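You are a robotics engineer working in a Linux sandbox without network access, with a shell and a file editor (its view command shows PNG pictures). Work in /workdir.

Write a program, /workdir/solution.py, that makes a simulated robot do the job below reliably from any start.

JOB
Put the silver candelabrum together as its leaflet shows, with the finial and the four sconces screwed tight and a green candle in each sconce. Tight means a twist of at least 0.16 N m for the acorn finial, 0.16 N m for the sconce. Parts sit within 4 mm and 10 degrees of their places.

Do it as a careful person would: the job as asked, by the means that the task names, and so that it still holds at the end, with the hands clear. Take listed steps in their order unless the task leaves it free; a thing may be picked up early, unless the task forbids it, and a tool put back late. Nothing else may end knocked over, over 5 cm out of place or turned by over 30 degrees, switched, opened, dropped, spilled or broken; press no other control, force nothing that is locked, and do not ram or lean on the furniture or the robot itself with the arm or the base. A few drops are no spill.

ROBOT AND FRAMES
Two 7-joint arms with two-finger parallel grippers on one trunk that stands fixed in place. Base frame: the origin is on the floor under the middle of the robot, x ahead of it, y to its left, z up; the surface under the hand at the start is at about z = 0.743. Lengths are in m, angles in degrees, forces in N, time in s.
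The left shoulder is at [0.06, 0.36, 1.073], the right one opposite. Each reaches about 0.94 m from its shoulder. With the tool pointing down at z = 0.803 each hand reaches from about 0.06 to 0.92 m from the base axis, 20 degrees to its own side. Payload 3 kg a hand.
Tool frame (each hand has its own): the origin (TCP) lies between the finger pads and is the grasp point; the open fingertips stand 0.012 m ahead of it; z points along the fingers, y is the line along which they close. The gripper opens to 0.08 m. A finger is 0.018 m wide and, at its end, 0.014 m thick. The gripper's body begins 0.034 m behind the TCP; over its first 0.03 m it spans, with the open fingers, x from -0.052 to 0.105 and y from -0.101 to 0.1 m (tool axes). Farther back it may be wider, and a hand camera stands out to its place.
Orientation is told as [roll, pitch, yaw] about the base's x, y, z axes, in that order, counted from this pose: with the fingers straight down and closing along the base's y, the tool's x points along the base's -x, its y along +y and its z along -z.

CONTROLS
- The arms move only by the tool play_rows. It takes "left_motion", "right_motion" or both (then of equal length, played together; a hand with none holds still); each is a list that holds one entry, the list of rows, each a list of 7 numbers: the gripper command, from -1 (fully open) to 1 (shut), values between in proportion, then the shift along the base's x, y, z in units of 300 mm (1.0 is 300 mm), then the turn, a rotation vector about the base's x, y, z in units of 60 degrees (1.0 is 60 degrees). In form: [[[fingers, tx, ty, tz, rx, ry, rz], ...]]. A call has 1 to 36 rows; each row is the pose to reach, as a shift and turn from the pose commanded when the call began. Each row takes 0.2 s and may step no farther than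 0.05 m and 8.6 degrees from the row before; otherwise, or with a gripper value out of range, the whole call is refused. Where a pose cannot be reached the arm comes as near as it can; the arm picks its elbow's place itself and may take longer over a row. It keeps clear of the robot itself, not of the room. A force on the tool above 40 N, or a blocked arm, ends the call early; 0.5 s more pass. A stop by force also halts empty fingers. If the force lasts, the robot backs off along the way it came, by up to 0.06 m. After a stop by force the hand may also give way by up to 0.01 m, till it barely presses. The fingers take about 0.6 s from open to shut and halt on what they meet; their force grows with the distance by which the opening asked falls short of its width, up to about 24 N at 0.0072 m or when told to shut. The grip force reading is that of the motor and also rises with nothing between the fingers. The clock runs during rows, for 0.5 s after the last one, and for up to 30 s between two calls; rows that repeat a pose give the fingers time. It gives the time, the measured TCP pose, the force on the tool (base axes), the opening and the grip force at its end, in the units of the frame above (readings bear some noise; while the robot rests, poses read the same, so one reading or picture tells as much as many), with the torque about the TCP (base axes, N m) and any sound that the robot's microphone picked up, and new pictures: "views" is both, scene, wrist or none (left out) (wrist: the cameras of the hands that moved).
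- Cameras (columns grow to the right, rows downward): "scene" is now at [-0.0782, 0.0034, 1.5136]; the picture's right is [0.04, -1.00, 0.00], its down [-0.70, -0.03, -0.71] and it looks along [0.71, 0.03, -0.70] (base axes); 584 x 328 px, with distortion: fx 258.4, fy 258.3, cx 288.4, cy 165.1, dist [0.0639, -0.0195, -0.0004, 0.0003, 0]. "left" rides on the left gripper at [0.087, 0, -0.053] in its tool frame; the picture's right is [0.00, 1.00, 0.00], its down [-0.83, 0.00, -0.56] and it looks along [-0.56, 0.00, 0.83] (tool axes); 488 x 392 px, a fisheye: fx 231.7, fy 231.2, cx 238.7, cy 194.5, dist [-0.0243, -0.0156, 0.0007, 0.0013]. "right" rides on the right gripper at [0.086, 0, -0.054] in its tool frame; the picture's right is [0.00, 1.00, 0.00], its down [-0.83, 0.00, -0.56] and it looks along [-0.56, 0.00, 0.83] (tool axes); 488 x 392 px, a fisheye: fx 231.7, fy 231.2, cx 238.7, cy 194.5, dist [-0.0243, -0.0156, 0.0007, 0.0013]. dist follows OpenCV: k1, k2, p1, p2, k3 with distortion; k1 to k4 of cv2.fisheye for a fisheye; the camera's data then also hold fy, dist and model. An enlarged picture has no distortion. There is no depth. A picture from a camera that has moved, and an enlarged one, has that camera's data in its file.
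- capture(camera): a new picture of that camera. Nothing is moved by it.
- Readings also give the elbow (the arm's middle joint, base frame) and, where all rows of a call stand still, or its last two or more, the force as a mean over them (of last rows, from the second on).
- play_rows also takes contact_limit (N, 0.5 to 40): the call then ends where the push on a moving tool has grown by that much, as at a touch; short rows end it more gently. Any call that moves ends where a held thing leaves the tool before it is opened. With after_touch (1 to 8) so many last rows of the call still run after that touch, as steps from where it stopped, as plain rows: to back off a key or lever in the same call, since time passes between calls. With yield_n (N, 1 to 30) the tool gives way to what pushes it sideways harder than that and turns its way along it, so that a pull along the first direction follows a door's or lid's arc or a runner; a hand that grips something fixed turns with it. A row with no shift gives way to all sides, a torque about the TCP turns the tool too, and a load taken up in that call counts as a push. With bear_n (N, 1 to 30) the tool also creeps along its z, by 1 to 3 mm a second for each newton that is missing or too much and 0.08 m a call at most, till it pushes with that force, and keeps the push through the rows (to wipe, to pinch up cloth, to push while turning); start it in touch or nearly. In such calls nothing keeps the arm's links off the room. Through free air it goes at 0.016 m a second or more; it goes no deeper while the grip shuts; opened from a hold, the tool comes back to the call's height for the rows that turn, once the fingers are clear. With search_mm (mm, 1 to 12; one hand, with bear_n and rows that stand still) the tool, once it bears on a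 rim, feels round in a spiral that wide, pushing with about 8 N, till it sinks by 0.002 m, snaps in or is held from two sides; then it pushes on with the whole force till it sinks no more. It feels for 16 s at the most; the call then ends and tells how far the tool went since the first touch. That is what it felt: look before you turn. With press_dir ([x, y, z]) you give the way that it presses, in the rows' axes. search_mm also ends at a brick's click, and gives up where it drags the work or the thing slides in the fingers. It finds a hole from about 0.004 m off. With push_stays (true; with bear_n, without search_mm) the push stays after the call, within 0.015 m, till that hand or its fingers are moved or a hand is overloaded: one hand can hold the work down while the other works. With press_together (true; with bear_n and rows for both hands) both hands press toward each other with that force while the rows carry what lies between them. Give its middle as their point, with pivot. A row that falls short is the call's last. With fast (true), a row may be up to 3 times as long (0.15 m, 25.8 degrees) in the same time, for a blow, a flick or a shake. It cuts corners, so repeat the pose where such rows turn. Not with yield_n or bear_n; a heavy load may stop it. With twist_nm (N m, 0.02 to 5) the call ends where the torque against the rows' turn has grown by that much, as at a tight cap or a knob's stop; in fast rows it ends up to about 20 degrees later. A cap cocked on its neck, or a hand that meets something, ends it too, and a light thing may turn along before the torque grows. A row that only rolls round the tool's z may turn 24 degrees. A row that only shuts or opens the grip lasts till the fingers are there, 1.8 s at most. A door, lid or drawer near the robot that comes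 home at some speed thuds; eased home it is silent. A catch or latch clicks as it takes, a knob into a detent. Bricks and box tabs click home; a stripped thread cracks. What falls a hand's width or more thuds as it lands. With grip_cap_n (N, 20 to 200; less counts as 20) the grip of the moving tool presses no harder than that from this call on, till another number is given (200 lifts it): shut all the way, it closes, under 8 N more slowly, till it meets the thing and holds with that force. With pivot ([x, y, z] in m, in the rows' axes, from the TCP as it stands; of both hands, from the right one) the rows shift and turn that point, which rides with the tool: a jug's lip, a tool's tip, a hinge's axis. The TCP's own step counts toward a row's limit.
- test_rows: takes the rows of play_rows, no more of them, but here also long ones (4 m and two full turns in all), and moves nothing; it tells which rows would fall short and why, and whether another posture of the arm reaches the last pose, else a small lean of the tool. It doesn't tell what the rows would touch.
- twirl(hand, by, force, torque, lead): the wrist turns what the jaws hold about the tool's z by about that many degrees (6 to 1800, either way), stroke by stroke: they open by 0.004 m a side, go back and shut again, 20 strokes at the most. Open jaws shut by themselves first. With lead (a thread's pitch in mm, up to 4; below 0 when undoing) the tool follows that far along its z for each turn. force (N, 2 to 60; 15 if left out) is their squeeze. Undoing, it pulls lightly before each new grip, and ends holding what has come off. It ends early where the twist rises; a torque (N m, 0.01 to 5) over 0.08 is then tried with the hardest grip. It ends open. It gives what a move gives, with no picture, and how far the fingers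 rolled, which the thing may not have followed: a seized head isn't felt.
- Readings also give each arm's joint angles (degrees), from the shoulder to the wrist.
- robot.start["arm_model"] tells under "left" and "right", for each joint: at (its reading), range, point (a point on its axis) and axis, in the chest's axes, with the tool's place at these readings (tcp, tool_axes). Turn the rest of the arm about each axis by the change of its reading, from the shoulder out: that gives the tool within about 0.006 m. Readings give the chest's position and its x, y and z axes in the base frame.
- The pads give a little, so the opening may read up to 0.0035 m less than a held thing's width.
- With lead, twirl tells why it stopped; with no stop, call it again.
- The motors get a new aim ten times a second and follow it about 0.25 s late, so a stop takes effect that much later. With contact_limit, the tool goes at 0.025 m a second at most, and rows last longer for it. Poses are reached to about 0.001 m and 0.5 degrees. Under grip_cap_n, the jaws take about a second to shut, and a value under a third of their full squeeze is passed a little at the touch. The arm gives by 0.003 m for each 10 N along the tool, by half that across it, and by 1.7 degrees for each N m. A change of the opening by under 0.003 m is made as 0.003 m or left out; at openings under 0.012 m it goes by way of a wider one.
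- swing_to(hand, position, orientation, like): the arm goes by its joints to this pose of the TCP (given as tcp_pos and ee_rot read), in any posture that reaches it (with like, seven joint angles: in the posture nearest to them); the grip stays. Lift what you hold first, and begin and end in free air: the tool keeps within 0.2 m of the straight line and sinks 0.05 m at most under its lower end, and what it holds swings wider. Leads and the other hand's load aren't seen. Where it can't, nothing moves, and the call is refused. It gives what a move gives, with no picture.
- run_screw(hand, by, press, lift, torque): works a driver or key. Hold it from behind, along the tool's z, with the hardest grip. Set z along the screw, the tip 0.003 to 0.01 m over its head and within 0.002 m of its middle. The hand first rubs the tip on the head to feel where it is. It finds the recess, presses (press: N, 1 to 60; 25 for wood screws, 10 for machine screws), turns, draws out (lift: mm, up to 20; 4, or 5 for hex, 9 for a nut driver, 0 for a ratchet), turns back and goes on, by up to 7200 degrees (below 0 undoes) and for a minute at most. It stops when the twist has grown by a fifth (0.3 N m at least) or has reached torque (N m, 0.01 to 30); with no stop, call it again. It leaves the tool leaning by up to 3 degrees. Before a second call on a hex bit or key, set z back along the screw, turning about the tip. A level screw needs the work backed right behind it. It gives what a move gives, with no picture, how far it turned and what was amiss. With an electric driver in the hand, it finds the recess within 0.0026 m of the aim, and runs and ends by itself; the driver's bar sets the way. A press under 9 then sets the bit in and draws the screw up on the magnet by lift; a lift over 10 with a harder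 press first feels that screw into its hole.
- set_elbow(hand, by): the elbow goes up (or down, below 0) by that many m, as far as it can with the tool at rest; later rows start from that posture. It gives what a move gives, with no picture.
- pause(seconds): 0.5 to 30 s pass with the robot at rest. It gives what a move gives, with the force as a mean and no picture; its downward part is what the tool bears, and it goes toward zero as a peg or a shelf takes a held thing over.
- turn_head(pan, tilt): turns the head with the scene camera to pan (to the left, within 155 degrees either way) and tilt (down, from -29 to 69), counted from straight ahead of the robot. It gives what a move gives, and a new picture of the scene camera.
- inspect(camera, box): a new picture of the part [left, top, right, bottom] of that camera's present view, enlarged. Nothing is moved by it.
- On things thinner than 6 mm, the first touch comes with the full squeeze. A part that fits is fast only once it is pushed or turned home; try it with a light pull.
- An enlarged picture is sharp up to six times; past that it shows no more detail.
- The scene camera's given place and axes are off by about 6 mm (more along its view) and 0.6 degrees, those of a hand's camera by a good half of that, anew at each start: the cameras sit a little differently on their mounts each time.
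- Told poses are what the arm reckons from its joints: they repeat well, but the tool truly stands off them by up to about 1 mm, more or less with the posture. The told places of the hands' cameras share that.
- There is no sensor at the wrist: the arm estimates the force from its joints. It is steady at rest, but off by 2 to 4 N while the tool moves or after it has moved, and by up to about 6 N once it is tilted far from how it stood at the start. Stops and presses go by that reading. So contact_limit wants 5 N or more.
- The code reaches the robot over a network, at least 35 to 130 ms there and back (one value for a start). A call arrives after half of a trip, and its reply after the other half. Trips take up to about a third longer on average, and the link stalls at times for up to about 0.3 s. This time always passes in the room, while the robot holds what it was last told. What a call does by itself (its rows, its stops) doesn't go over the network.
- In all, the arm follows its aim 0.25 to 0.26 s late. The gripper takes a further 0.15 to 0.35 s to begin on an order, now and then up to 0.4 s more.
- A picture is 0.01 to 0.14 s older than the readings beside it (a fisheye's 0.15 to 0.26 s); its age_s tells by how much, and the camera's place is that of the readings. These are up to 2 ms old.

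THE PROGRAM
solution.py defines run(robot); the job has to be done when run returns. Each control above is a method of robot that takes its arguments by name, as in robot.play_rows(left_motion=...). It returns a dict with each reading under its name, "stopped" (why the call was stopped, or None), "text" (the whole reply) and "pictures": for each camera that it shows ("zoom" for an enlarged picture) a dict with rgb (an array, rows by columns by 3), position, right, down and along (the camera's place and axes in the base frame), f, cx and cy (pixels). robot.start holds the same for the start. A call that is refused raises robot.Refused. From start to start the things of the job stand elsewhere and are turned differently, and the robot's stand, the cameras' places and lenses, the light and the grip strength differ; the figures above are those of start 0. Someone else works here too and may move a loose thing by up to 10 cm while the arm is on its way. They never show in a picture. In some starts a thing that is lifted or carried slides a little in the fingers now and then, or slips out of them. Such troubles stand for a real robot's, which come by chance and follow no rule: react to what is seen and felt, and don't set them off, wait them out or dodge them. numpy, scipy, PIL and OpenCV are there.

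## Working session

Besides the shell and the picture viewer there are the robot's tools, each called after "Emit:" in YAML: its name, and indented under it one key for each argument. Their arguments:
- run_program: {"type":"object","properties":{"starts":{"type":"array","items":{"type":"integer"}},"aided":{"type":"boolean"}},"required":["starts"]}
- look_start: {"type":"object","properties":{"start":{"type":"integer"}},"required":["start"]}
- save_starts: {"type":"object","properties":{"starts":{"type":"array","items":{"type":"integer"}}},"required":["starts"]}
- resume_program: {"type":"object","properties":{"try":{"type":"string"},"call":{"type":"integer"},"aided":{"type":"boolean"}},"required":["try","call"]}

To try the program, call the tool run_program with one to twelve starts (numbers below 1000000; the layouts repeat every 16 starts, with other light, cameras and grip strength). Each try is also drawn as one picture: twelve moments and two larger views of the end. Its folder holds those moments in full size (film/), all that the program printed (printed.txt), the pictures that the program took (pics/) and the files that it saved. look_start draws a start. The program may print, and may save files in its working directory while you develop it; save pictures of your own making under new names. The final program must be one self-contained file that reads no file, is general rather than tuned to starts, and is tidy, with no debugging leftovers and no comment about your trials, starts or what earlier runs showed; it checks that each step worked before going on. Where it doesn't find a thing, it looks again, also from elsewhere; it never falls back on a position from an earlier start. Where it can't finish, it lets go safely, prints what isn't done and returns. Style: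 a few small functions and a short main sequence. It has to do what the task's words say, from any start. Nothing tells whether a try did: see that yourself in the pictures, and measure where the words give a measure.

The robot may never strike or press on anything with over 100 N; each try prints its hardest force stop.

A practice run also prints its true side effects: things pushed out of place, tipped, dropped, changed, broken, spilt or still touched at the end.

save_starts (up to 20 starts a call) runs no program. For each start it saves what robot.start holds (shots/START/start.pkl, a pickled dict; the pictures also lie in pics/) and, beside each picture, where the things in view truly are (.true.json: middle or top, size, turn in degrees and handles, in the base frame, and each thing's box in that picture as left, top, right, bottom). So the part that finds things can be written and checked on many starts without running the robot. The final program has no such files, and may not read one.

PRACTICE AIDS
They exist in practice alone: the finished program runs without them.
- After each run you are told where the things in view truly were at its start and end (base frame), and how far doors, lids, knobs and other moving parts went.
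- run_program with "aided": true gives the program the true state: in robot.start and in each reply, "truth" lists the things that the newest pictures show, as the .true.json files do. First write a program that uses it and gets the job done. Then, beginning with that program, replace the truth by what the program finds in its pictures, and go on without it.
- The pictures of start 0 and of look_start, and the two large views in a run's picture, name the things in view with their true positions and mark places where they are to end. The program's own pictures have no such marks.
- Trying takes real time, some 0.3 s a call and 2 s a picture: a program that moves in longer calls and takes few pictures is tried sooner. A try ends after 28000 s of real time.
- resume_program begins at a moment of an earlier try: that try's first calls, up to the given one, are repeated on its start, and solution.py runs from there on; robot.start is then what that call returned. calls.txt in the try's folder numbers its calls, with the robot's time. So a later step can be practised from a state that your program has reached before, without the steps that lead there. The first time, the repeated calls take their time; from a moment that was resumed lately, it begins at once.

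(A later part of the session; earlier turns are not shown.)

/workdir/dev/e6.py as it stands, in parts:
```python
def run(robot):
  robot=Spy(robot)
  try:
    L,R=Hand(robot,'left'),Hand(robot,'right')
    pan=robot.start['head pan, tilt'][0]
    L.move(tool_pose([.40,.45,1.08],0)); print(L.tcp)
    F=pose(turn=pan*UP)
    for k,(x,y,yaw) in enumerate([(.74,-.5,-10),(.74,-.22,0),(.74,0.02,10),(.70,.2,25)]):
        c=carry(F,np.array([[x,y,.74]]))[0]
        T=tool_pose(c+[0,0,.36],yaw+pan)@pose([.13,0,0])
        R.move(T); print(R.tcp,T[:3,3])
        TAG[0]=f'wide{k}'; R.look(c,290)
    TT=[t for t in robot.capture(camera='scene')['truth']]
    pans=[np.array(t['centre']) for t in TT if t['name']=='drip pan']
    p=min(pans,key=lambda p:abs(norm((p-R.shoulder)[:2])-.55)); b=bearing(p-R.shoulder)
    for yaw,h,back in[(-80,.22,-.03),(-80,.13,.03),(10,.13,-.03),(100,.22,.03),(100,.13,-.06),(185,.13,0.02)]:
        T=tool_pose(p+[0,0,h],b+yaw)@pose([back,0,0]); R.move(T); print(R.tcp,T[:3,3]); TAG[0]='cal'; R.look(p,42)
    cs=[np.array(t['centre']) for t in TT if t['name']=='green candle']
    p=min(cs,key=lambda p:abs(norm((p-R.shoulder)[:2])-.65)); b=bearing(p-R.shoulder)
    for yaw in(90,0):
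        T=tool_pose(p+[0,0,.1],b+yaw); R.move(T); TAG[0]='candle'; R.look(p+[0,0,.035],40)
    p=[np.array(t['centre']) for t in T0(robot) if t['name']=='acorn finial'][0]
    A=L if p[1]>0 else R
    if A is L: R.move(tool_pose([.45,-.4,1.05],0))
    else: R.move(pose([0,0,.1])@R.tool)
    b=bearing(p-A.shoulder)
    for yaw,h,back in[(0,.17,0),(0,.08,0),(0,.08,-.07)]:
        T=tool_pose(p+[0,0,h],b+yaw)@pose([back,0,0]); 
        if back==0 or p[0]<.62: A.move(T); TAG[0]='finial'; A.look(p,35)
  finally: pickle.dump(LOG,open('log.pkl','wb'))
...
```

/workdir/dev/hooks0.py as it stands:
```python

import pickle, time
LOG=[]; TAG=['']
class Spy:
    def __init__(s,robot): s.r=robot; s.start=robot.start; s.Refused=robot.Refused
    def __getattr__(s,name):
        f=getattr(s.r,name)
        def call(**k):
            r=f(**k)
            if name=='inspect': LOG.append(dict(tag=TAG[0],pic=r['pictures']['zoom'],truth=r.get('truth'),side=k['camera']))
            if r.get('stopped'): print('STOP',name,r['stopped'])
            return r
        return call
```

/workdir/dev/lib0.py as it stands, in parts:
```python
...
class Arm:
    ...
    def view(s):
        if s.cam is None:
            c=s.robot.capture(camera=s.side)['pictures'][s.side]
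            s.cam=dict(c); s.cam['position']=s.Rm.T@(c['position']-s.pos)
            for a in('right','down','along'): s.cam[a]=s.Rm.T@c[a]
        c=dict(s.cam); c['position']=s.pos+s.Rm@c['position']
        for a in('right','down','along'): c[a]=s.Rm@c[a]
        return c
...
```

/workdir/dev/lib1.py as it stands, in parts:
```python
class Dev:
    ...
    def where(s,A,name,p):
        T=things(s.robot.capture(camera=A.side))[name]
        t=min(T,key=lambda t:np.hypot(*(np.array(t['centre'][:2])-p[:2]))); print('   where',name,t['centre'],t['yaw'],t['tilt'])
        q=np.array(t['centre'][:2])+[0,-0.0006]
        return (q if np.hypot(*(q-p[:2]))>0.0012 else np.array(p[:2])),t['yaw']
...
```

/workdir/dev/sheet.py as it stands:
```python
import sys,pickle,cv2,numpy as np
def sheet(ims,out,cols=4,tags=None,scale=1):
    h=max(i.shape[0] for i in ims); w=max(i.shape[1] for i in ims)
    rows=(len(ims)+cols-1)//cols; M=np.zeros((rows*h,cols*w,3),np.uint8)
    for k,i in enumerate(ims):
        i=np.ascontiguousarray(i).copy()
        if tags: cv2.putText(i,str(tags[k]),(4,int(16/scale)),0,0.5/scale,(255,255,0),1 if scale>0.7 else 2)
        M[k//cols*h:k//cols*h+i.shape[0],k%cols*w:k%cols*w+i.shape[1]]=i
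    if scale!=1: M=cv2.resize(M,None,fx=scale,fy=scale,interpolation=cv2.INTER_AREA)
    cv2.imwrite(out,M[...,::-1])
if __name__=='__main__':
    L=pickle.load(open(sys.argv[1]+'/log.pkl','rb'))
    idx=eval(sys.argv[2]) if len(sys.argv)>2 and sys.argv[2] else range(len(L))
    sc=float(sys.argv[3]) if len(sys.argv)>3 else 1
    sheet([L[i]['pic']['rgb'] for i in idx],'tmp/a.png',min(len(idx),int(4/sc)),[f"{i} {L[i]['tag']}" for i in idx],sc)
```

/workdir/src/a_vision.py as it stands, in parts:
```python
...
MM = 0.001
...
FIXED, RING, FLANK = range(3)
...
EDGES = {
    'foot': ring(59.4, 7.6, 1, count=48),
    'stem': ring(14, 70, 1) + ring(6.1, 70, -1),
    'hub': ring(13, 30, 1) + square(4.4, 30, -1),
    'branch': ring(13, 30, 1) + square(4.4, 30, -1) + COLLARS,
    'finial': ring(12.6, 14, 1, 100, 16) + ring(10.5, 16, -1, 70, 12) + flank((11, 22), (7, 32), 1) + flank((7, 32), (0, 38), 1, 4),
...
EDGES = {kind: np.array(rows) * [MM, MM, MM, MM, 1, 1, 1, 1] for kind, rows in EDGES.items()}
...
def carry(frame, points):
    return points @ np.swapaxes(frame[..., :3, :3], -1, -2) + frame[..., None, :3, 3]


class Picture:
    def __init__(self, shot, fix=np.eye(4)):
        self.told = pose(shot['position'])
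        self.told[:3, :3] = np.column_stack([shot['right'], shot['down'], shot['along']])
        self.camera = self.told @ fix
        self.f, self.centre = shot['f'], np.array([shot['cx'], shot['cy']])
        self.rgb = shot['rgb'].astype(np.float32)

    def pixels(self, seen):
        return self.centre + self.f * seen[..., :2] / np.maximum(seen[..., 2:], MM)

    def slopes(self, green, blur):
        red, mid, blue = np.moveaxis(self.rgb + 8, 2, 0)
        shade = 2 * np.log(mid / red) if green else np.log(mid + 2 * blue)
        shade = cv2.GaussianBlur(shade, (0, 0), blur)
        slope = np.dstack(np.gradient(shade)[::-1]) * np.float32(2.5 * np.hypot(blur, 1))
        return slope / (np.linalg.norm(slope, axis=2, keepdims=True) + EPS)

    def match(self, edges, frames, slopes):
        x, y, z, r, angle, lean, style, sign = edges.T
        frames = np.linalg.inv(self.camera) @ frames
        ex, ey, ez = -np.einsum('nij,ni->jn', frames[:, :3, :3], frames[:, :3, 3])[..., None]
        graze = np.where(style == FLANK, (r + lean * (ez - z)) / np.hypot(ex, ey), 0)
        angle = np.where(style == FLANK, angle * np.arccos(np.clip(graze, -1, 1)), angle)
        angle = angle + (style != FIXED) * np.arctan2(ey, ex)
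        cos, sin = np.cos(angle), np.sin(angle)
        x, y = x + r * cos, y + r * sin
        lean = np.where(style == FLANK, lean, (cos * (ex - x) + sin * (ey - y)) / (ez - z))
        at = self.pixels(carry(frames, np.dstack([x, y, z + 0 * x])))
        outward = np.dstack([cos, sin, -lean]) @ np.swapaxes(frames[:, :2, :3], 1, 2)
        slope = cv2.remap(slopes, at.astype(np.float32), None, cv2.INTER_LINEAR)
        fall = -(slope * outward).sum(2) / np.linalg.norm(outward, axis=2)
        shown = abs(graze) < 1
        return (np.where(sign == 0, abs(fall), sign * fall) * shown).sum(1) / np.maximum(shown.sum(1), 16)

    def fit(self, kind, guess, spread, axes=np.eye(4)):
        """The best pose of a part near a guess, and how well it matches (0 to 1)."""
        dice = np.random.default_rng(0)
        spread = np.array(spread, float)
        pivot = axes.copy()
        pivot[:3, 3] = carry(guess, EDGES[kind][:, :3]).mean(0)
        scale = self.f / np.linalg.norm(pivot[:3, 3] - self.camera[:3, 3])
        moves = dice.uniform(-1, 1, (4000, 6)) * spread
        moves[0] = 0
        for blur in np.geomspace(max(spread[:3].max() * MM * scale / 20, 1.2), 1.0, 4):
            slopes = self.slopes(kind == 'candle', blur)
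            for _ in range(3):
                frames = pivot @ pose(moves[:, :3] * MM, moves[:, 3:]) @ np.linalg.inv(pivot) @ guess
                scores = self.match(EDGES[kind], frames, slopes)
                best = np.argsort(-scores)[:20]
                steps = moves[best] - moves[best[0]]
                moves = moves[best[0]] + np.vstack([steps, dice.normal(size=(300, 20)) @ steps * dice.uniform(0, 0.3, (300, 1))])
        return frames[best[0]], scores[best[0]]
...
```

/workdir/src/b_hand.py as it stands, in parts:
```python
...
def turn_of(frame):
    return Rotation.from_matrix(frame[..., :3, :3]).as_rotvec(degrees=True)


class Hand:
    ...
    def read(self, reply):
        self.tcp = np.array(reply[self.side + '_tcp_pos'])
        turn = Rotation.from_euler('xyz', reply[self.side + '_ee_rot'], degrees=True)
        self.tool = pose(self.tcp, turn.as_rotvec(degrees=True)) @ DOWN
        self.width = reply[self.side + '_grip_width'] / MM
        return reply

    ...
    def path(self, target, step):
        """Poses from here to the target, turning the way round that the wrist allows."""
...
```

View /workdir/tmp/a.png

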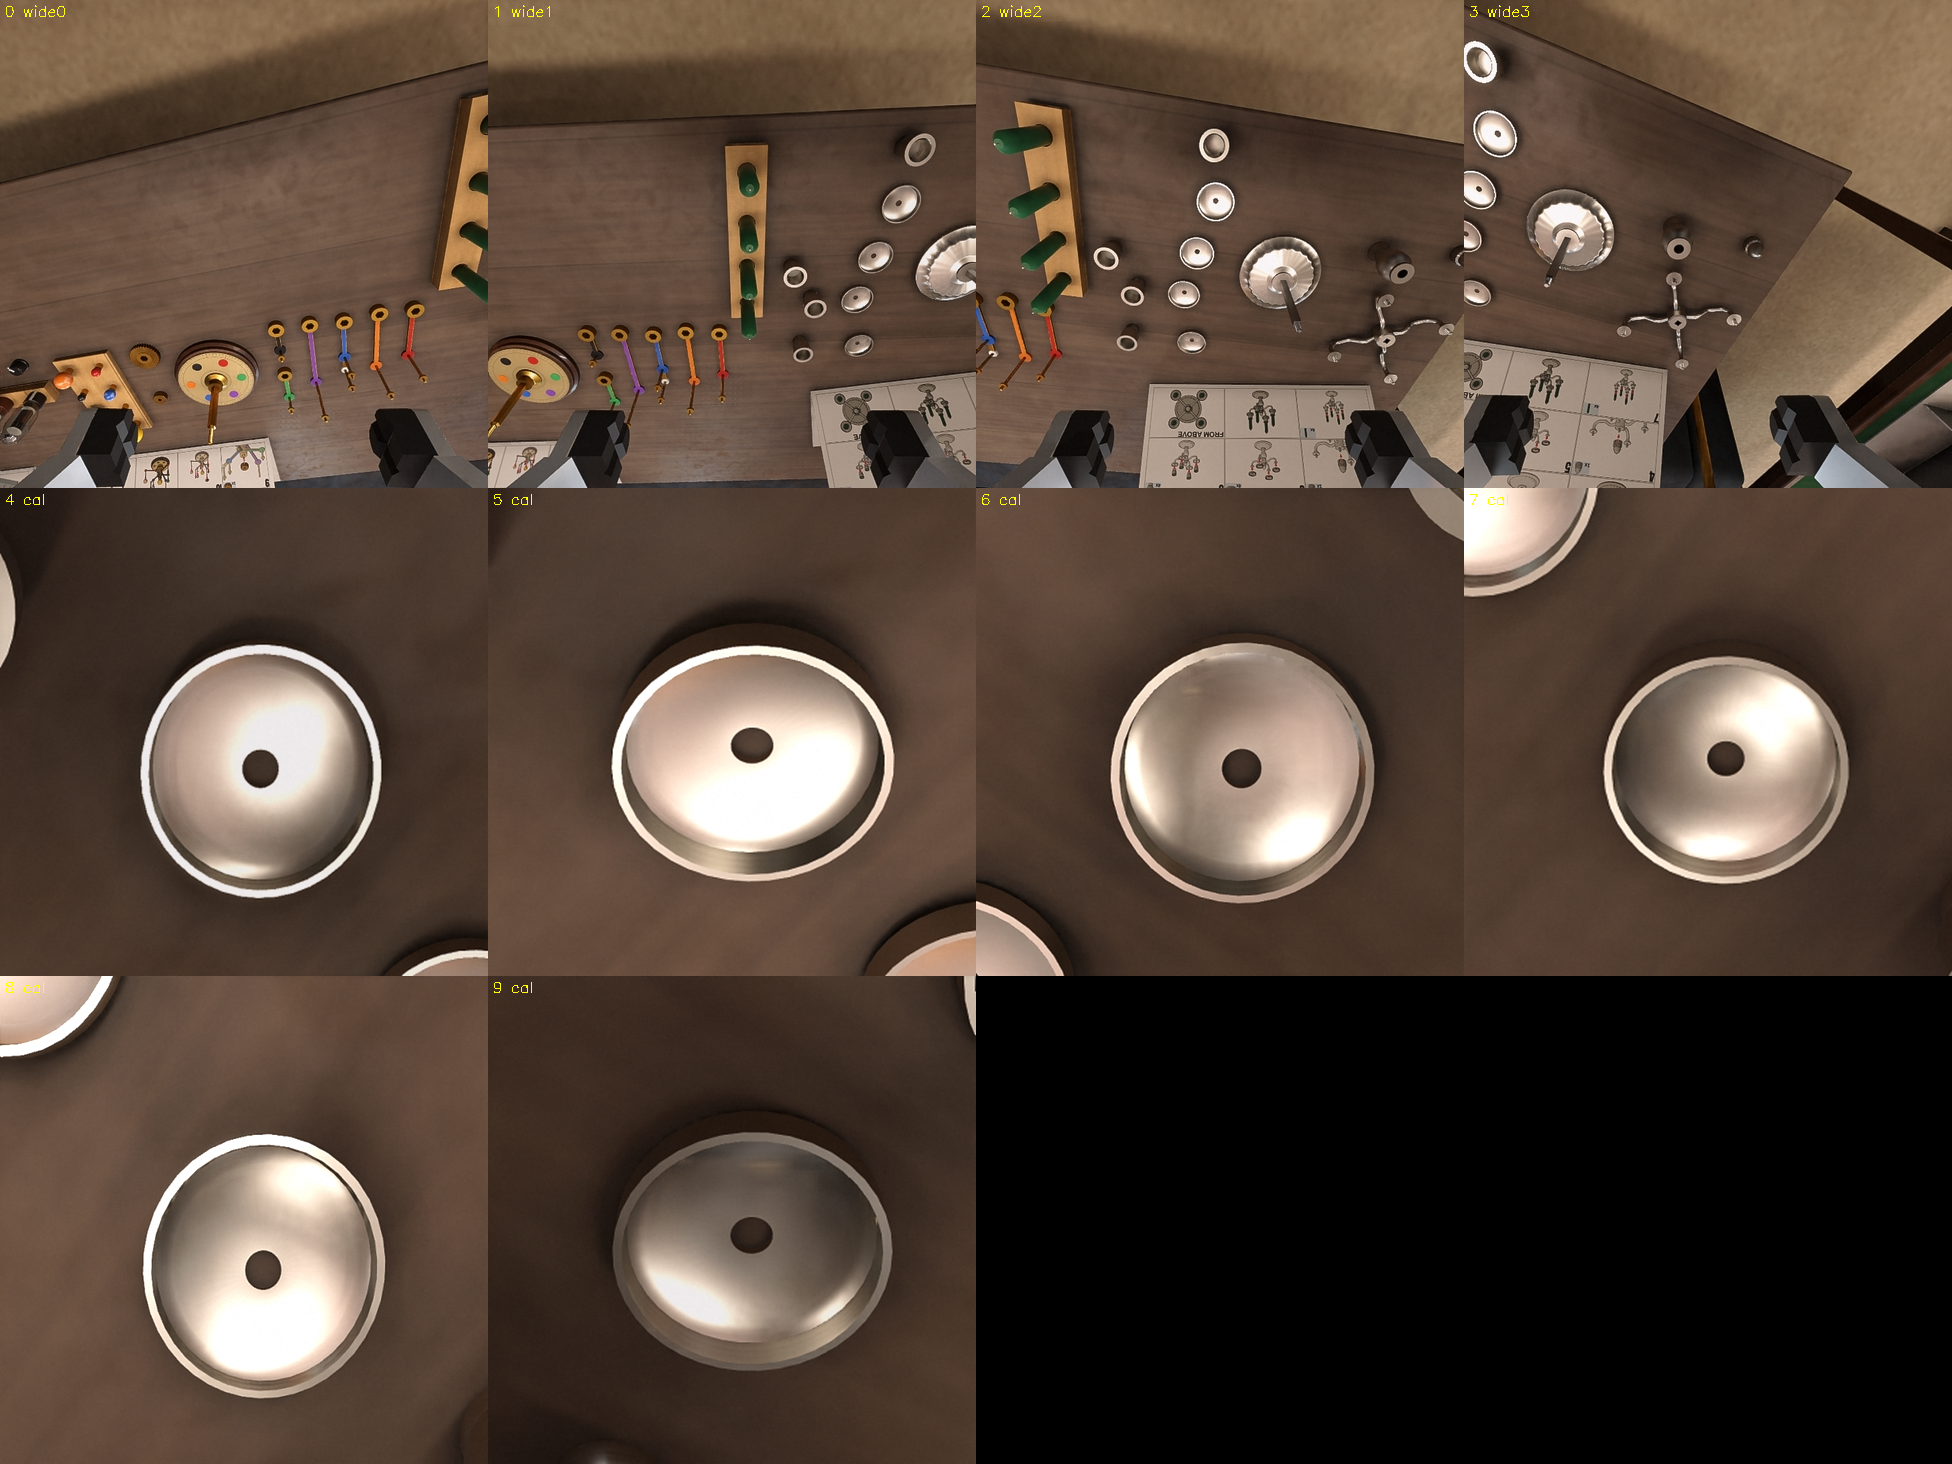

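```bash
cd /workdir && sed -i "s/R.look(c,290)/R.look(c,290); TAG[0]=f'mid{k}'; R.look(c+T[:3,0]*.04,210)/; s/print(R.tcp,T\[:3,3\])/pass/; s/; print(L.tcp)//" dev/e6.py;  cat src/a_vision.py src/b_hand.py dev/hooks0.py dev/e6.py > solution.py
```

```text
(no output)
```

Emit:
run_program:
  starts: [2,5,6,14,15]
  aided: true

```text
start 2: the program ran to its end; ended at 47 s after 37 calls; force stops 0; side effects: none; picture: runs/012_start2/film.png
truly, at the start (base frame, m): candelabrum foot middle [0.759, 0.094, 0.806], turned -75.0 degrees; baluster stem middle [0.636, 0.208, 0.771], turned -94.0 degrees; four-armed branch middle [0.812, 0.285, 0.758], turned -102.0 degrees; drip pan middle [0.654, -0.039, 0.741], turned -88.0 degrees; green candle middle [0.625, -0.182, 0.791], turned -94.0 degrees; drip pan middle [0.611, 0.092, 0.741], turned -123.0 degrees; green candle middle [0.685, -0.186, 0.791], turned -94.0 degrees; drip pan middle [0.729, -0.043, 0.741], turned -91.0 degrees; green candle middle [0.745, -0.19, 0.791], turned -94.0 degrees; drip pan middle [0.831, -0.029, 0.741], turned -120.0 degrees; green candle middle [0.804, -0.194, 0.791], turned -94.0 degrees; acorn finial middle [0.589, 0.296, 0.755], turned -114.0 degrees; sconce middle [0.605, -0.099, 0.755], turned -108.0 degrees; sconce middle [0.651, 0.021, 0.755], turned -111.0 degrees; sconce middle [0.733, -0.112, 0.755], turned -108.0 degrees; sconce middle [0.923, -0.138, 0.755], turned -120.0 degrees
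truly, at the end (base frame, m): candelabrum foot middle [0.759, 0.094, 0.806], turned -75.0 degrees; baluster stem middle [0.636, 0.208, 0.771], turned -94.0 degrees; four-armed branch middle [0.812, 0.285, 0.758], turned -102.0 degrees; drip pan middle [0.654, -0.039, 0.741], turned -88.0 degrees; green candle middle [0.625, -0.182, 0.791], turned -94.0 degrees; drip pan middle [0.611, 0.092, 0.741], turned -123.0 degrees; green candle middle [0.685, -0.186, 0.791], turned -94.0 degrees; drip pan middle [0.729, -0.043, 0.741], turned -91.0 degrees; green candle middle [0.745, -0.19, 0.791], turned -94.0 degrees; drip pan middle [0.831, -0.029, 0.741], turned -120.0 degrees; green candle middle [0.804, -0.194, 0.791], turned -94.0 degrees; acorn finial middle [0.589, 0.296, 0.755], turned -114.0 degrees; sconce middle [0.605, -0.099, 0.755], turned -108.0 degrees; sconce middle [0.651, 0.021, 0.755], turned -111.0 degrees; sconce middle [0.733, -0.112, 0.755], turned -108.0 degrees; sconce middle [0.923, -0.138, 0.755], turned -120.0 degrees

start 5: the program ran to its end; ended at 44 s after 35 calls; force stops 0; side effects: none; picture: runs/012_start5/film.png
truly, at the start (base frame, m): candelabrum foot middle [0.781, 0.106, 0.813], turned -93.0 degrees; baluster stem middle [0.623, 0.203, 0.777], turned -84.0 degrees; four-armed branch middle [0.786, 0.299, 0.764], turned -80.0 degrees; drip pan middle [0.639, -0.085, 0.747], turned -100.0 degrees; green candle middle [0.643, -0.182, 0.797], turned -83.0 degrees; drip pan middle [0.646, 0.068, 0.747], turned -54.0 degrees; green candle middle [0.703, -0.174, 0.797], turned -83.0 degrees; drip pan middle [0.722, -0.014, 0.747], turned -88.0 degrees; green candle middle [0.762, -0.166, 0.797],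 turned -83.0 degrees; drip pan middle [0.832, -0.031, 0.747], turned -121.0 degrees; green candle middle [0.822, -0.159, 0.797], turned -83.0 degrees; acorn finial middle [0.677, 0.253, 0.761], turned -85.0 degrees; sconce middle [0.573, -0.009, 0.761], turned -54.0 degrees; sconce middle [0.717, -0.096, 0.761], turned -94.0 degrees; sconce middle [0.814, -0.1, 0.761], turned -84.0 degrees; sconce middle [0.902, -0.115, 0.761], turned -87.0 degrees
truly, at the end (base frame, m): candelabrum foot middle [0.781, 0.106, 0.813], turned -93.0 degrees; baluster stem middle [0.623, 0.203, 0.777], turned -84.0 degrees; four-armed branch middle [0.786, 0.299, 0.764], turned -80.0 degrees; drip pan middle [0.639, -0.085, 0.747], turned -100.0 degrees; green candle middle [0.643, -0.182, 0.797], turned -83.0 degrees; drip pan middle [0.646, 0.068, 0.747], turned -54.0 degrees; green candle middle [0.703, -0.174, 0.797], turned -83.0 degrees; drip pan middle [0.722, -0.014, 0.747], turned -88.0 degrees; green candle middle [0.762, -0.166, 0.797], turned -83.0 degrees; drip pan middle [0.832, -0.031, 0.747], turned -121.0 degrees; green candle middle [0.822, -0.159, 0.797], turned -83.0 degrees; acorn finial middle [0.677, 0.253, 0.761], turned -85.0 degrees; sconce middle [0.573, -0.009, 0.761], turned -54.0 degrees; sconce middle [0.717, -0.096, 0.761], turned -94.0 degrees; sconce middle [0.814, -0.1, 0.761], turned -84.0 degrees; sconce middle [0.902, -0.115, 0.761], turned -87.0 degrees

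start 6: the program ran to its end; ended at 45 s after 35 calls; force stops 0; side effects: none; picture: runs/012_start6/film.png
truly, at the start (base frame, m): candelabrum foot middle [0.541, -0.497, 0.801], turned -123.0 degrees; baluster stem middle [0.633, -0.36, 0.765], turned -143.0 degrees; four-armed branch middle [0.751, -0.432, 0.752], turned -125.0 degrees; drip pan middle [0.385, -0.525, 0.735], turned -111.0 degrees; green candle middle [0.295, -0.618, 0.785], turned -141.0 degrees; drip pan middle [0.434, -0.578, 0.735], turned -137.0 degrees; green candle middle [0.332, -0.665, 0.785], turned -141.0 degrees; drip pan middle [0.485, -0.628, 0.735], turned -129.0 degrees; green candle middle [0.37, -0.712, 0.785], turned -141.0 degrees; drip pan middle [0.594, -0.64, 0.735], turned -122.0 degrees; green candle middle [0.407, -0.758, 0.785], turned -141.0 degrees; acorn finial middle [0.65, -0.265, 0.749], turned -129.0 degrees; sconce middle [0.331, -0.475, 0.749], turned -120.0 degrees; sconce middle [0.365, -0.603, 0.749], turned -130.0 degrees; sconce middle [0.454, -0.69, 0.749], turned -140.0 degrees; sconce middle [0.515, -0.787, 0.749], turned -127.0 degrees
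truly, at the end (base frame, m): candelabrum foot middle [0.541, -0.497, 0.801], turned -123.0 degrees; baluster stem middle [0.633, -0.36, 0.765], turned -143.0 degrees; four-armed branch middle [0.751, -0.432, 0.752], turned -125.0 degrees; drip pan middle [0.385, -0.525, 0.735], turned -111.0 degrees; drip pan middle [0.434, -0.578, 0.735], turned -137.0 degrees; drip pan middle [0.485, -0.628, 0.735], turned -129.0 degrees; drip pan middle [0.594, -0.64, 0.735], turned -122.0 degrees; acorn finial middle [0.65, -0.265, 0.749], turned -129.0 degrees; sconce middle [0.331, -0.475, 0.749], turned -120.0 degrees; sconce middle [0.365, -0.603, 0.749], turned -130.0 degrees; sconce middle [0.454, -0.69, 0.749], turned -140.0 degrees; sconce middle [0.515, -0.787, 0.749], turned -127.0 degrees

start 14: the program ran to its end; ended at 44 s after 35 calls; force stops 0; side effects: none; picture: runs/012_start14/film.png
truly, at the start (base frame, m): candelabrum foot middle [0.712, 0.008, 0.817], turned -109.0 degrees; baluster stem middle [0.71, 0.12, 0.782], turned -84.0 degrees; four-armed branch middle [0.866, 0.167, 0.769], turned -93.0 degrees; drip pan middle [0.595, 0.012, 0.752], turned -84.0 degrees; green candle middle [0.568, -0.31, 0.802], turned -77.0 degrees; drip pan middle [0.832, -0.025, 0.752], turned -98.0 degrees; green candle middle [0.627, -0.297, 0.802], turned -77.0 degrees; drip pan middle [0.735, -0.117, 0.752], turned -87.0 degrees; green candle middle [0.685, -0.283, 0.802], turned -77.0 degrees; drip pan middle [0.89, -0.137, 0.752], turned -111.0 degrees; green candle middle [0.744, -0.27, 0.802], turned -77.0 degrees; acorn finial middle [0.708, 0.23, 0.766], turned -130.0 degrees; sconce middle [0.642, -0.177, 0.766], turned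 -80.0 degrees; sconce middle [0.733, -0.19, 0.766], turned -103.0 degrees; sconce middle [0.792, -0.177, 0.766], turned -111.0 degrees; sconce middle [0.843, -0.218, 0.766], turned -104.0 degrees
truly, at the end (base frame, m): candelabrum foot middle [0.712, 0.008, 0.817], turned -109.0 degrees; baluster stem middle [0.71, 0.12, 0.782], turned -84.0 degrees; four-armed branch middle [0.866, 0.167, 0.769], turned -93.0 degrees; drip pan middle [0.595, 0.012, 0.752], turned -84.0 degrees; green candle middle [0.568, -0.31, 0.802], turned -77.0 degrees; drip pan middle [0.832, -0.025, 0.752], turned -98.0 degrees; green candle middle [0.627, -0.297, 0.802], turned -77.0 degrees; drip pan middle [0.735, -0.117, 0.752], turned -87.0 degrees; green candle middle [0.685, -0.283, 0.802], turned -77.0 degrees; drip pan middle [0.89, -0.137, 0.752], turned -111.0 degrees; green candle middle [0.744, -0.27, 0.802], turned -77.0 degrees; acorn finial middle [0.708, 0.23, 0.766], turned -130.0 degrees; sconce middle [0.642, -0.177, 0.766], turned -80.0 degrees; sconce middle [0.733, -0.19, 0.766], turned -103.0 degrees; sconce middle [0.792, -0.177, 0.766], turned -111.0 degrees; sconce middle [0.843, -0.218, 0.766], turned -104.0 degrees

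start 15: the program ran to its end; ended at 44 s after 37 calls; force stops 0; side effects: none; picture: runs/012_start15/film.png
truly, at the start (base frame, m): candelabrum foot middle [0.761, 0.177, 0.808], turned -102.0 degrees; baluster stem middle [0.616, 0.161, 0.772], turned -63.0 degrees; four-armed branch middle [0.783, 0.367, 0.76], turned -66.0 degrees; drip pan middle [0.632, 0.065, 0.742], turned -67.0 degrees; green candle middle [0.631, -0.145, 0.792], turned -85.0 degrees; drip pan middle [0.71, 0.051, 0.742], turned -87.0 degrees; green candle middle [0.691, -0.14, 0.792], turned -85.0 degrees; drip pan middle [0.781, 0.023, 0.742], turned -90.0 degrees; green candle middle [0.75, -0.134, 0.792], turned -85.0 degrees; drip pan middle [0.858, -0.012, 0.742], turned -89.0 degrees; green candle middle [0.81, -0.129, 0.792], turned -85.0 degrees; acorn finial middle [0.534, 0.329, 0.756], turned -79.0 degrees; sconce middle [0.653, -0.047, 0.756], turned -75.0 degrees; sconce middle [0.7, -0.057, 0.756], turned -83.0 degrees; sconce middle [0.786, -0.046, 0.756], turned -105.0 degrees; sconce middle [0.876, -0.077, 0.756], turned -59.0 degrees
truly, at the end (base frame, m): candelabrum foot middle [0.761, 0.177, 0.808], turned -102.0 degrees; baluster stem middle [0.616, 0.161, 0.772], turned -63.0 degrees; four-armed branch middle [0.783, 0.367, 0.76], turned -66.0 degrees; drip pan middle [0.632, 0.065, 0.742], turned -67.0 degrees; green candle middle [0.631, -0.145, 0.792], turned -85.0 degrees; drip pan middle [0.71, 0.051, 0.742], turned -87.0 degrees; green candle middle [0.691, -0.14, 0.792], turned -85.0 degrees; drip pan middle [0.781, 0.023, 0.742], turned -90.0 degrees; green candle middle [0.75, -0.134, 0.792], turned -85.0 degrees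; drip pan middle [0.858, -0.012, 0.742], turned -89.0 degrees; green candle middle [0.81, -0.129, 0.792], turned -85.0 degrees; acorn finial middle [0.534, 0.329, 0.756], turned -79.0 degrees; sconce middle [0.653, -0.047, 0.756], turned -75.0 degrees; sconce middle [0.7, -0.057, 0.756], turned -83.0 degrees; sconce middle [0.786, -0.046, 0.756], turned -105.0 degrees; sconce middle [0.876, -0.077, 0.756], turned -59.0 degrees
```

```bash
cd /workdir && python3 - <<'E'
import pickle,sys
sys.path.insert(0,'dev')
from sheet import sheet
A=[];B=[]
for s in(2,5,6,14,15):
    L=pickle.load(open(f'runs/012_start{s}/log.pkl','rb'))
    A+=[l['pic']['rgb'] for l in L if l['tag'][:3]=='mid']
    B+=[l['pic']['rgb'] for l in L if l['tag'] in('candle','finial')][:4]
sheet(A,'tmp/a.png',4,None,.7); sheet(B[:12],'tmp/b.png',4,None,.8)
E
```

```text
(no output)
```

View /workdir/tmp/a.png

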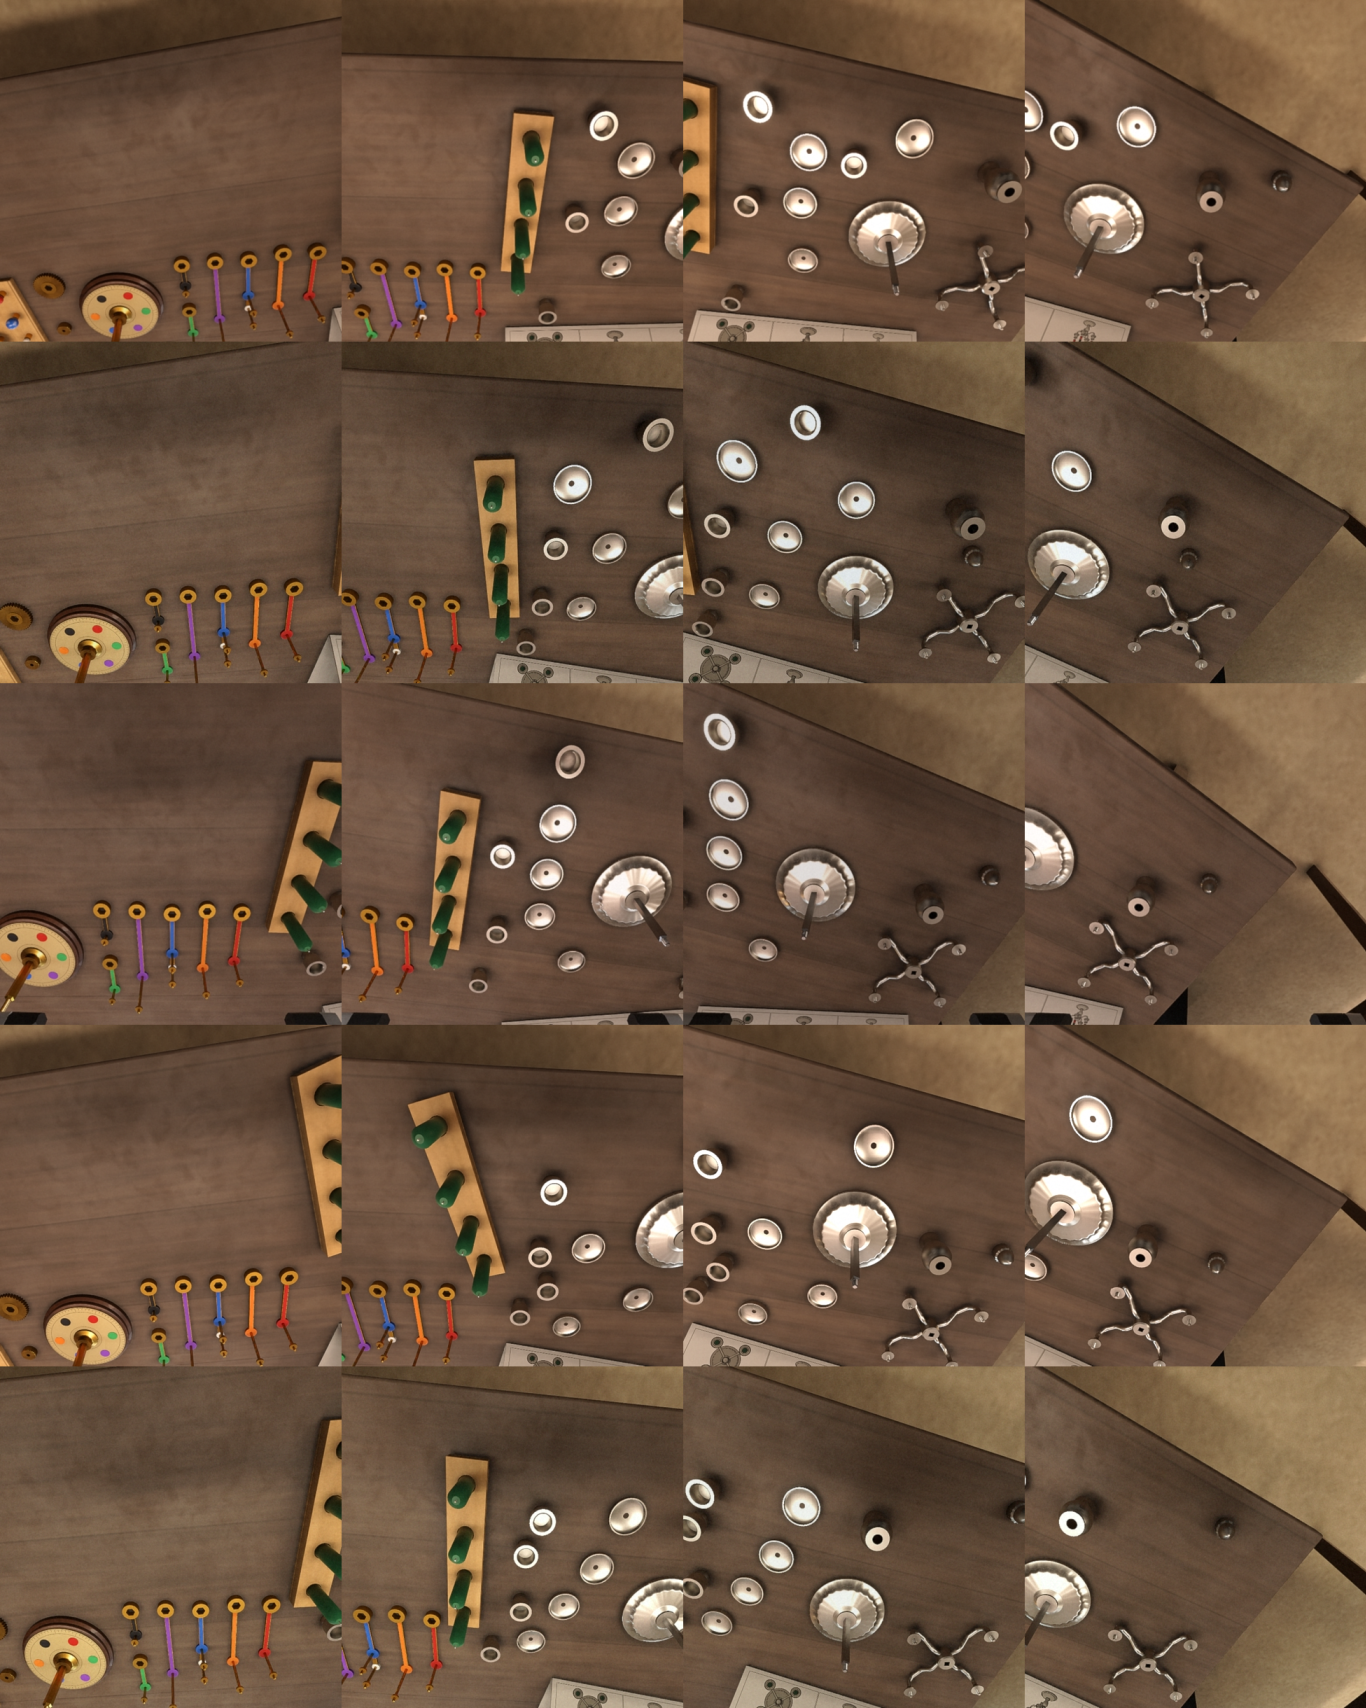

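View /workdir/tmp/b.png

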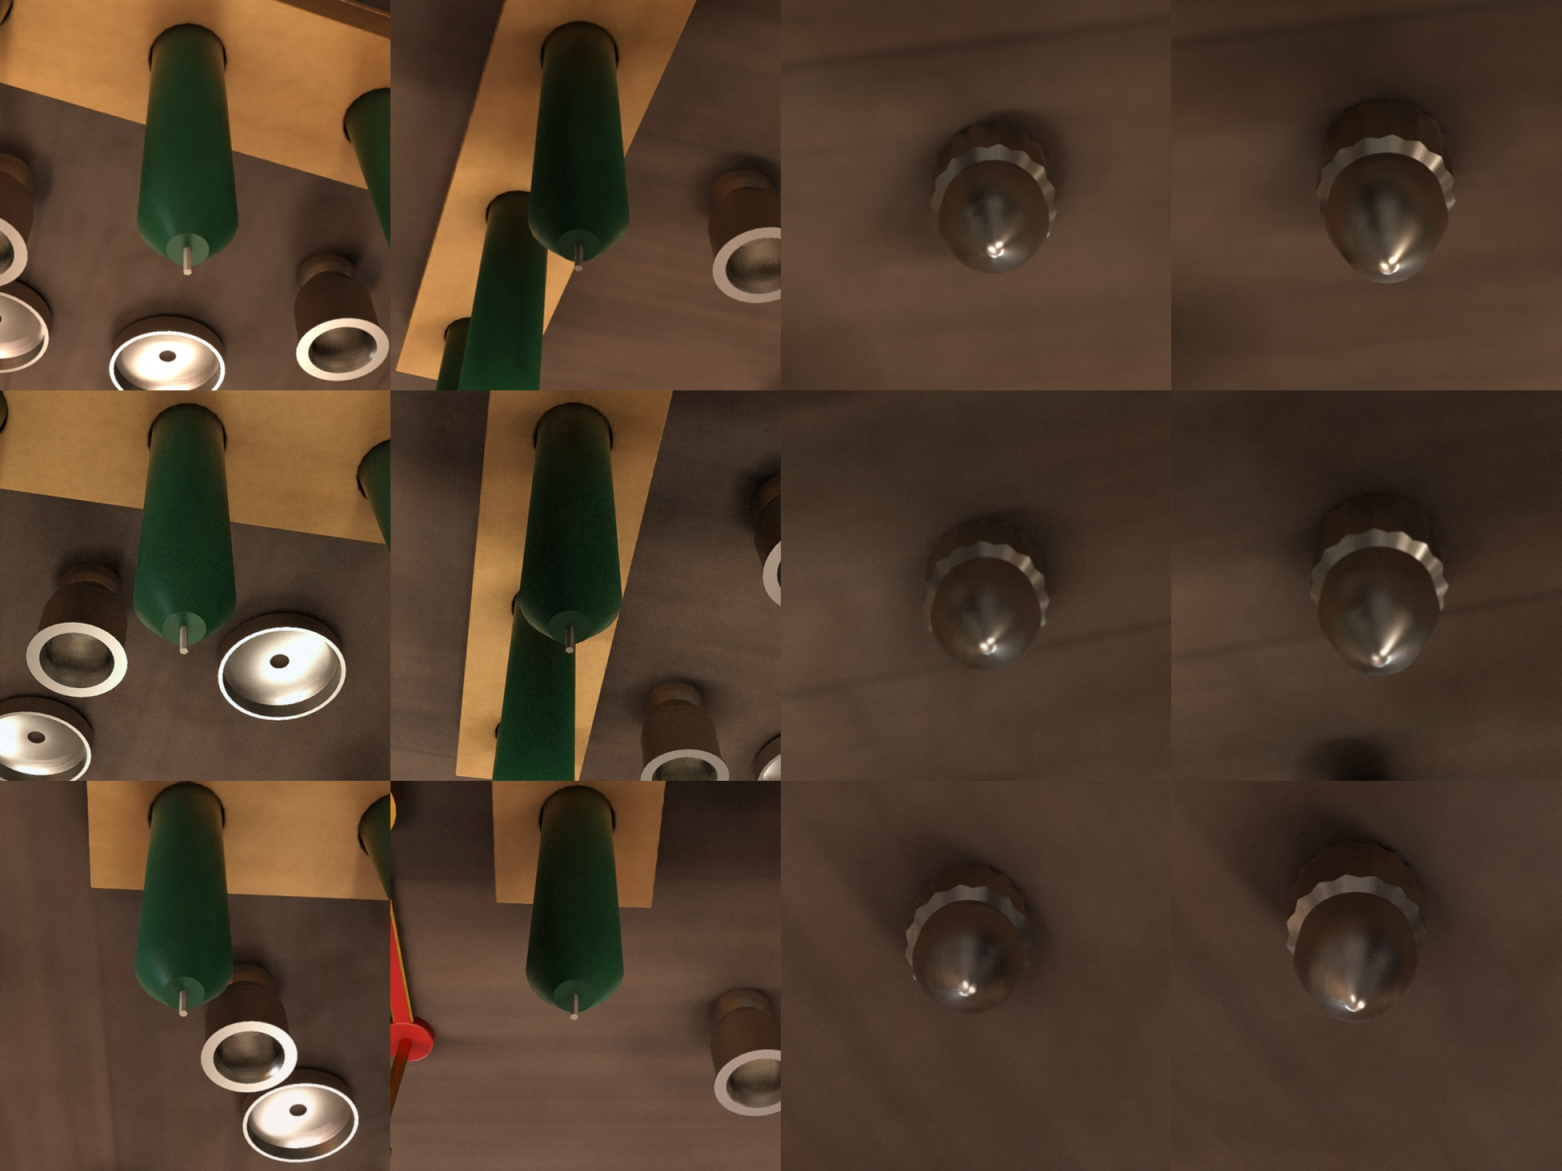

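```bash
cd /workdir && python3 - <<'E'
s=open('src/a_vision.py').read()
i=s.index('class Picture')
s=s[:i]+'''class Picture:
    def __init__(self, shot, fix=np.eye(4)):
        self.told = pose(shot['position'])
        self.told[:3, :3] = np.column_stack([shot['right'], shot['down'], shot['along']])
        self.camera = self.told @ fix
        self.f, self.centre = shot['f'], np.array([shot['cx'], shot['cy']])
        self.logs = np.log(shot['rgb'].astype(np.float32) + 8)

    def sample(self, image, points, outside=0.0):
        """The values of an image of this view at rows of points in the room."""
        seen = carry(inv(self.camera), points)
        pixels = self.centre + self.f * seen[..., :2] / np.maximum(seen[..., 2:], MM)
        return cv2.remap(image, pixels.astype(np.float32), None, cv2.INTER_LINEAR, borderValue=[outside] * 4)

    def slopes(self, kind, blur):
        """Gradients of the greenness for wax and of the brightness for silver, levelled off at 1."""
        shade = cv2.GaussianBlur(self.logs @ np.float32([-2, 2, 0] if 'candle' in kind else [0, 0.4, 0.6]), (0, 0), blur)
        slope = np.dstack(np.gradient(shade)[::-1])
        return slope / (norm(slope, axis=2, keepdims=True) + np.float32(0.1 / np.hypot(blur, 1)))

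    def match(self, kind, frames, slopes):
        """For each pose of a part, how strongly its edges show in sum, and how many are in view."""
        x, y, z, r, angle, lean, style, sign = EDGES[kind].T
        ex, ey, ez = np.einsum('nij,ni->jn', frames[:, :3, :3], self.camera[:3, 3] - frames[:, :3, 3])[..., None]
        graze = np.where(style == FLANK, (r + lean * (ez - z)) / np.hypot(ex, ey), 0)
        angle = np.where(style == FLANK, angle * np.arccos(np.clip(graze, -1, 1)), angle)
        angle = angle + (style != FIXED) * np.arctan2(ey, ex)
        cos, sin = np.cos(angle), np.sin(angle)
        x, y = x + r * cos, y + r * sin
        lean = np.where(style == FLANK, lean, (cos * (ex - x) + sin * (ey - y)) / (ez - z))
        outward = np.dstack([cos, sin, -lean]) @ np.swapaxes(frames[:, :3, :3], 1, 2) @ self.camera[:3, :2]
        slope = self.sample(slopes, carry(frames, np.dstack([x, y, z + 0 * x])), np.nan)
        fall = -(slope * outward).sum(2) / norm(outward, axis=2)
        shown = (abs(graze) < 1) & np.isfinite(fall)
        return np.where(sign == 0, abs(fall), sign * fall).sum(1, where=shown), shown.sum(1)


def rate(views, kind, frames):
    """How well poses of a part agree with (picture, slopes) pairs, from 0 to 1."""
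    total, count = np.sum([picture.match(kind, frames, slopes) for picture, slopes in views], axis=0)
    return total / np.maximum(count, 0.6 * len(EDGES[kind]))


def fit(pictures, kind, guess, spread, axes=np.eye(4)):
    """The best pose of a part within a spread (mm and degrees along axes) of a guess, and its rating."""
    dice = np.random.default_rng(0)
    spread = np.array(spread, float)
    pivot = axes.copy()
    pivot[:3, 3] = carry(guess, EDGES[kind][:, :3]).mean(0)
    pixels = spread[:3].max() * MM * pictures[0].f / norm(pivot[:3, 3] - pictures[0].camera[:3, 3])
    moves = np.vstack([0 * spread, dice.uniform(-1, 1, (int(np.clip(pixels ** 2, 300, 5000)), 6)) * spread])
    for blur in np.geomspace(max(pixels / 20, 1.2), 1.0, 4):
        views = [(picture, picture.slopes(kind, blur)) for picture in pictures]
        for _ in range(3):
            frames = pivot @ pose(moves[:, :3] * MM, moves[:, 3:]) @ inv(pivot) @ guess
            scores = rate(views, kind, frames)
            best = np.argsort(-scores)[:20]
            steps = moves[best] - moves[best[0]]
            steps = np.vstack([steps, dice.normal(size=(300, 20)) @ steps * dice.uniform(0, 0.3, (300, 1))])
            moves = np.clip(moves[best[0]] + steps, -spread, spread)
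    return frames[best[0]], scores[best[0]]


def solve_mount(pictures, points):
    """The correction of a camera's mount that brings the sightings of one point together, the point and the misfit."""
    told = np.array([picture.told for picture in pictures])
    seen = carry(inv([picture.camera for picture in pictures]), points[:, None])[:, 0]
    rays = seen / norm(seen, axis=1, keepdims=True)

    def misfit(x):
        errors = (carry(inv(told @ pose(x[:3] * MM, x[3:6])), points[:1] + x[6:] * MM)[:, 0] - seen) / MM
        errors -= 0.8 * rays * (errors * rays).sum(1, keepdims=True)
        return np.r_[errors.ravel(), 0.05 * x[:3], 0.4 * x[3:6]]

    best = least_squares(misfit, np.zeros(9))
    return pose(best.x[:3] * MM, best.x[3:6]), points[0] + best.x[6:] * MM, abs(best.fun[:-6]).max()
'''
open('src/a_vision.py','w').write(s)
E
cat > dev/vis.py <<'E'
import sys,pickle,time,glob,types; sys.path[:0]=['dev']
import numpy as np, cv2
from sheet import sheet
np.set_printoptions(suppress=True,linewidth=160)
V=types.ModuleType('V'); exec(compile(''.join(open(f).read() for f in sorted(glob.glob('src/*.py'))),'all','exec'),V.__dict__)
pose=V.pose
def rgb(pic): return np.ascontiguousarray((np.exp(pic.logs)-7.5).astype(np.uint8))
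def draw(pic,kind,frame,im=None,col=(0,255,255)):
    im=rgb(pic) if im is None else im
    got=[]; old=cv2.remap
    def spy(a,at,*r,**k): got.append(at); return old(a,at,*r,**k)
    cv2.remap=spy
    try: pic.match(kind,frame[None],np.zeros((*im.shape[:2],2),np.float32))
    finally: cv2.remap=old
    for u,v in got[0][0]:
        if abs(u)+abs(v)<1e4: cv2.circle(im,(int(u*16),int(v*16)),14,col,-1,cv2.LINE_AA,4)
    return im
def load(run):
    L=pickle.load(open(f'runs/{run}/log.pkl','rb')); T={}
    for l in L:
        for t in l.get('truth') or []: T[t['name'].split()[-1],tuple(t['centre'])]=t
    T=[(k,np.array([*c[:2],t['foot_top_z'][0]+(.003 if k=='branch' else 0)])) for (k,c),t in T.items()]
    return L,T
def aimed(pic,T,kind,h=0.):
    def off(p):
        s=V.carry(V.inv(pic.camera),p[None]+[0,0,h])[0]; return np.hypot(*(pic.centre+pic.f*s[:2]/s[2]-244))
    return min([p for k,p in T if k==kind],key=off)
def calib(L,T):
    P=[V.Picture(l['pic']) for l in L if l['tag']=='cal']; p=aimed(P[0],T,'pan')
    F=[V.fit([q],'pan',pose(p+[.004,-.004,.005]),[18,18,18,0,0,0]) for q in P]
    fix,pt,err=V.solve_mount(P,np.array([f[:3,3]+[0,0,.008] for f,s in F]))
    print('cal',np.round([s for f,s in F],2),(fix[:3,3]*1e3).round(1),V.turn_of(fix).round(2),((pt-p)*1e3-[0,0,8]).round(1),round(err,2))
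    return fix,pt[2]-.008
E
cat > dev/t2.py <<'E'
from vis import *
ims=[]
for s in(2,5,6,14,15):
    L,T=load(f'012_start{s}'); fix,z=calib(L,T)
    P=[V.Picture(l['pic'],fix) for l in L if l['tag'][:4]=='wide']
    if s in(2,5,15):
      for p in P[1:]:
        g=cv2.GaussianBlur(p.logs,(0,0),1.5); u=g[...,0]-g[...,1]; v=g[...,1]-g[...,2]
        ims.append(np.clip(128+np.dstack([(u-np.median(u))*500,(v-np.median(v))*500,(g[...,1]-np.median(g[...,1]))*100]),0,255).astype(np.uint8))
sheet(ims,'tmp/a.png',3,None,.8)
E
time python3 dev/t2.py
```

```text
cal [0.88 0.85 0.86 0.86 0.85 0.8 ] [2.2 1.3 1. ] [-0.51 -0.1  -0.09] [ 0.1 -0.1  6.5] 0.2
cal [0.87 0.87 0.87 0.86 0.86 0.8 ] [2.1 4.3 2.9] [ 0.02  0.01 -0.1 ] [-0.1 -0.6  6.9] 0.12
cal [0.87 0.86 0.86 0.86 0.87 0.83] [1.5 3.7 3.1] [-0.2   0.18 -0.08] [-0.3 -0.2 -1.2] 0.2
cal [0.88 0.86 0.86 0.86 0.85 0.81] [2.3 2.1 1.9] [0.45 0.22 0.04] [-0.4 -0.   5. ] 0.12
cal [0.87 0.86 0.86 0.86 0.85 0.8 ] [ 4.9 -1.  -0.5] [0.2  0.14 0.05] [-0.1  0.5  4.5] 0.2
real	0m3.072s
user	0m2.960s
sys	0m0.308s
```

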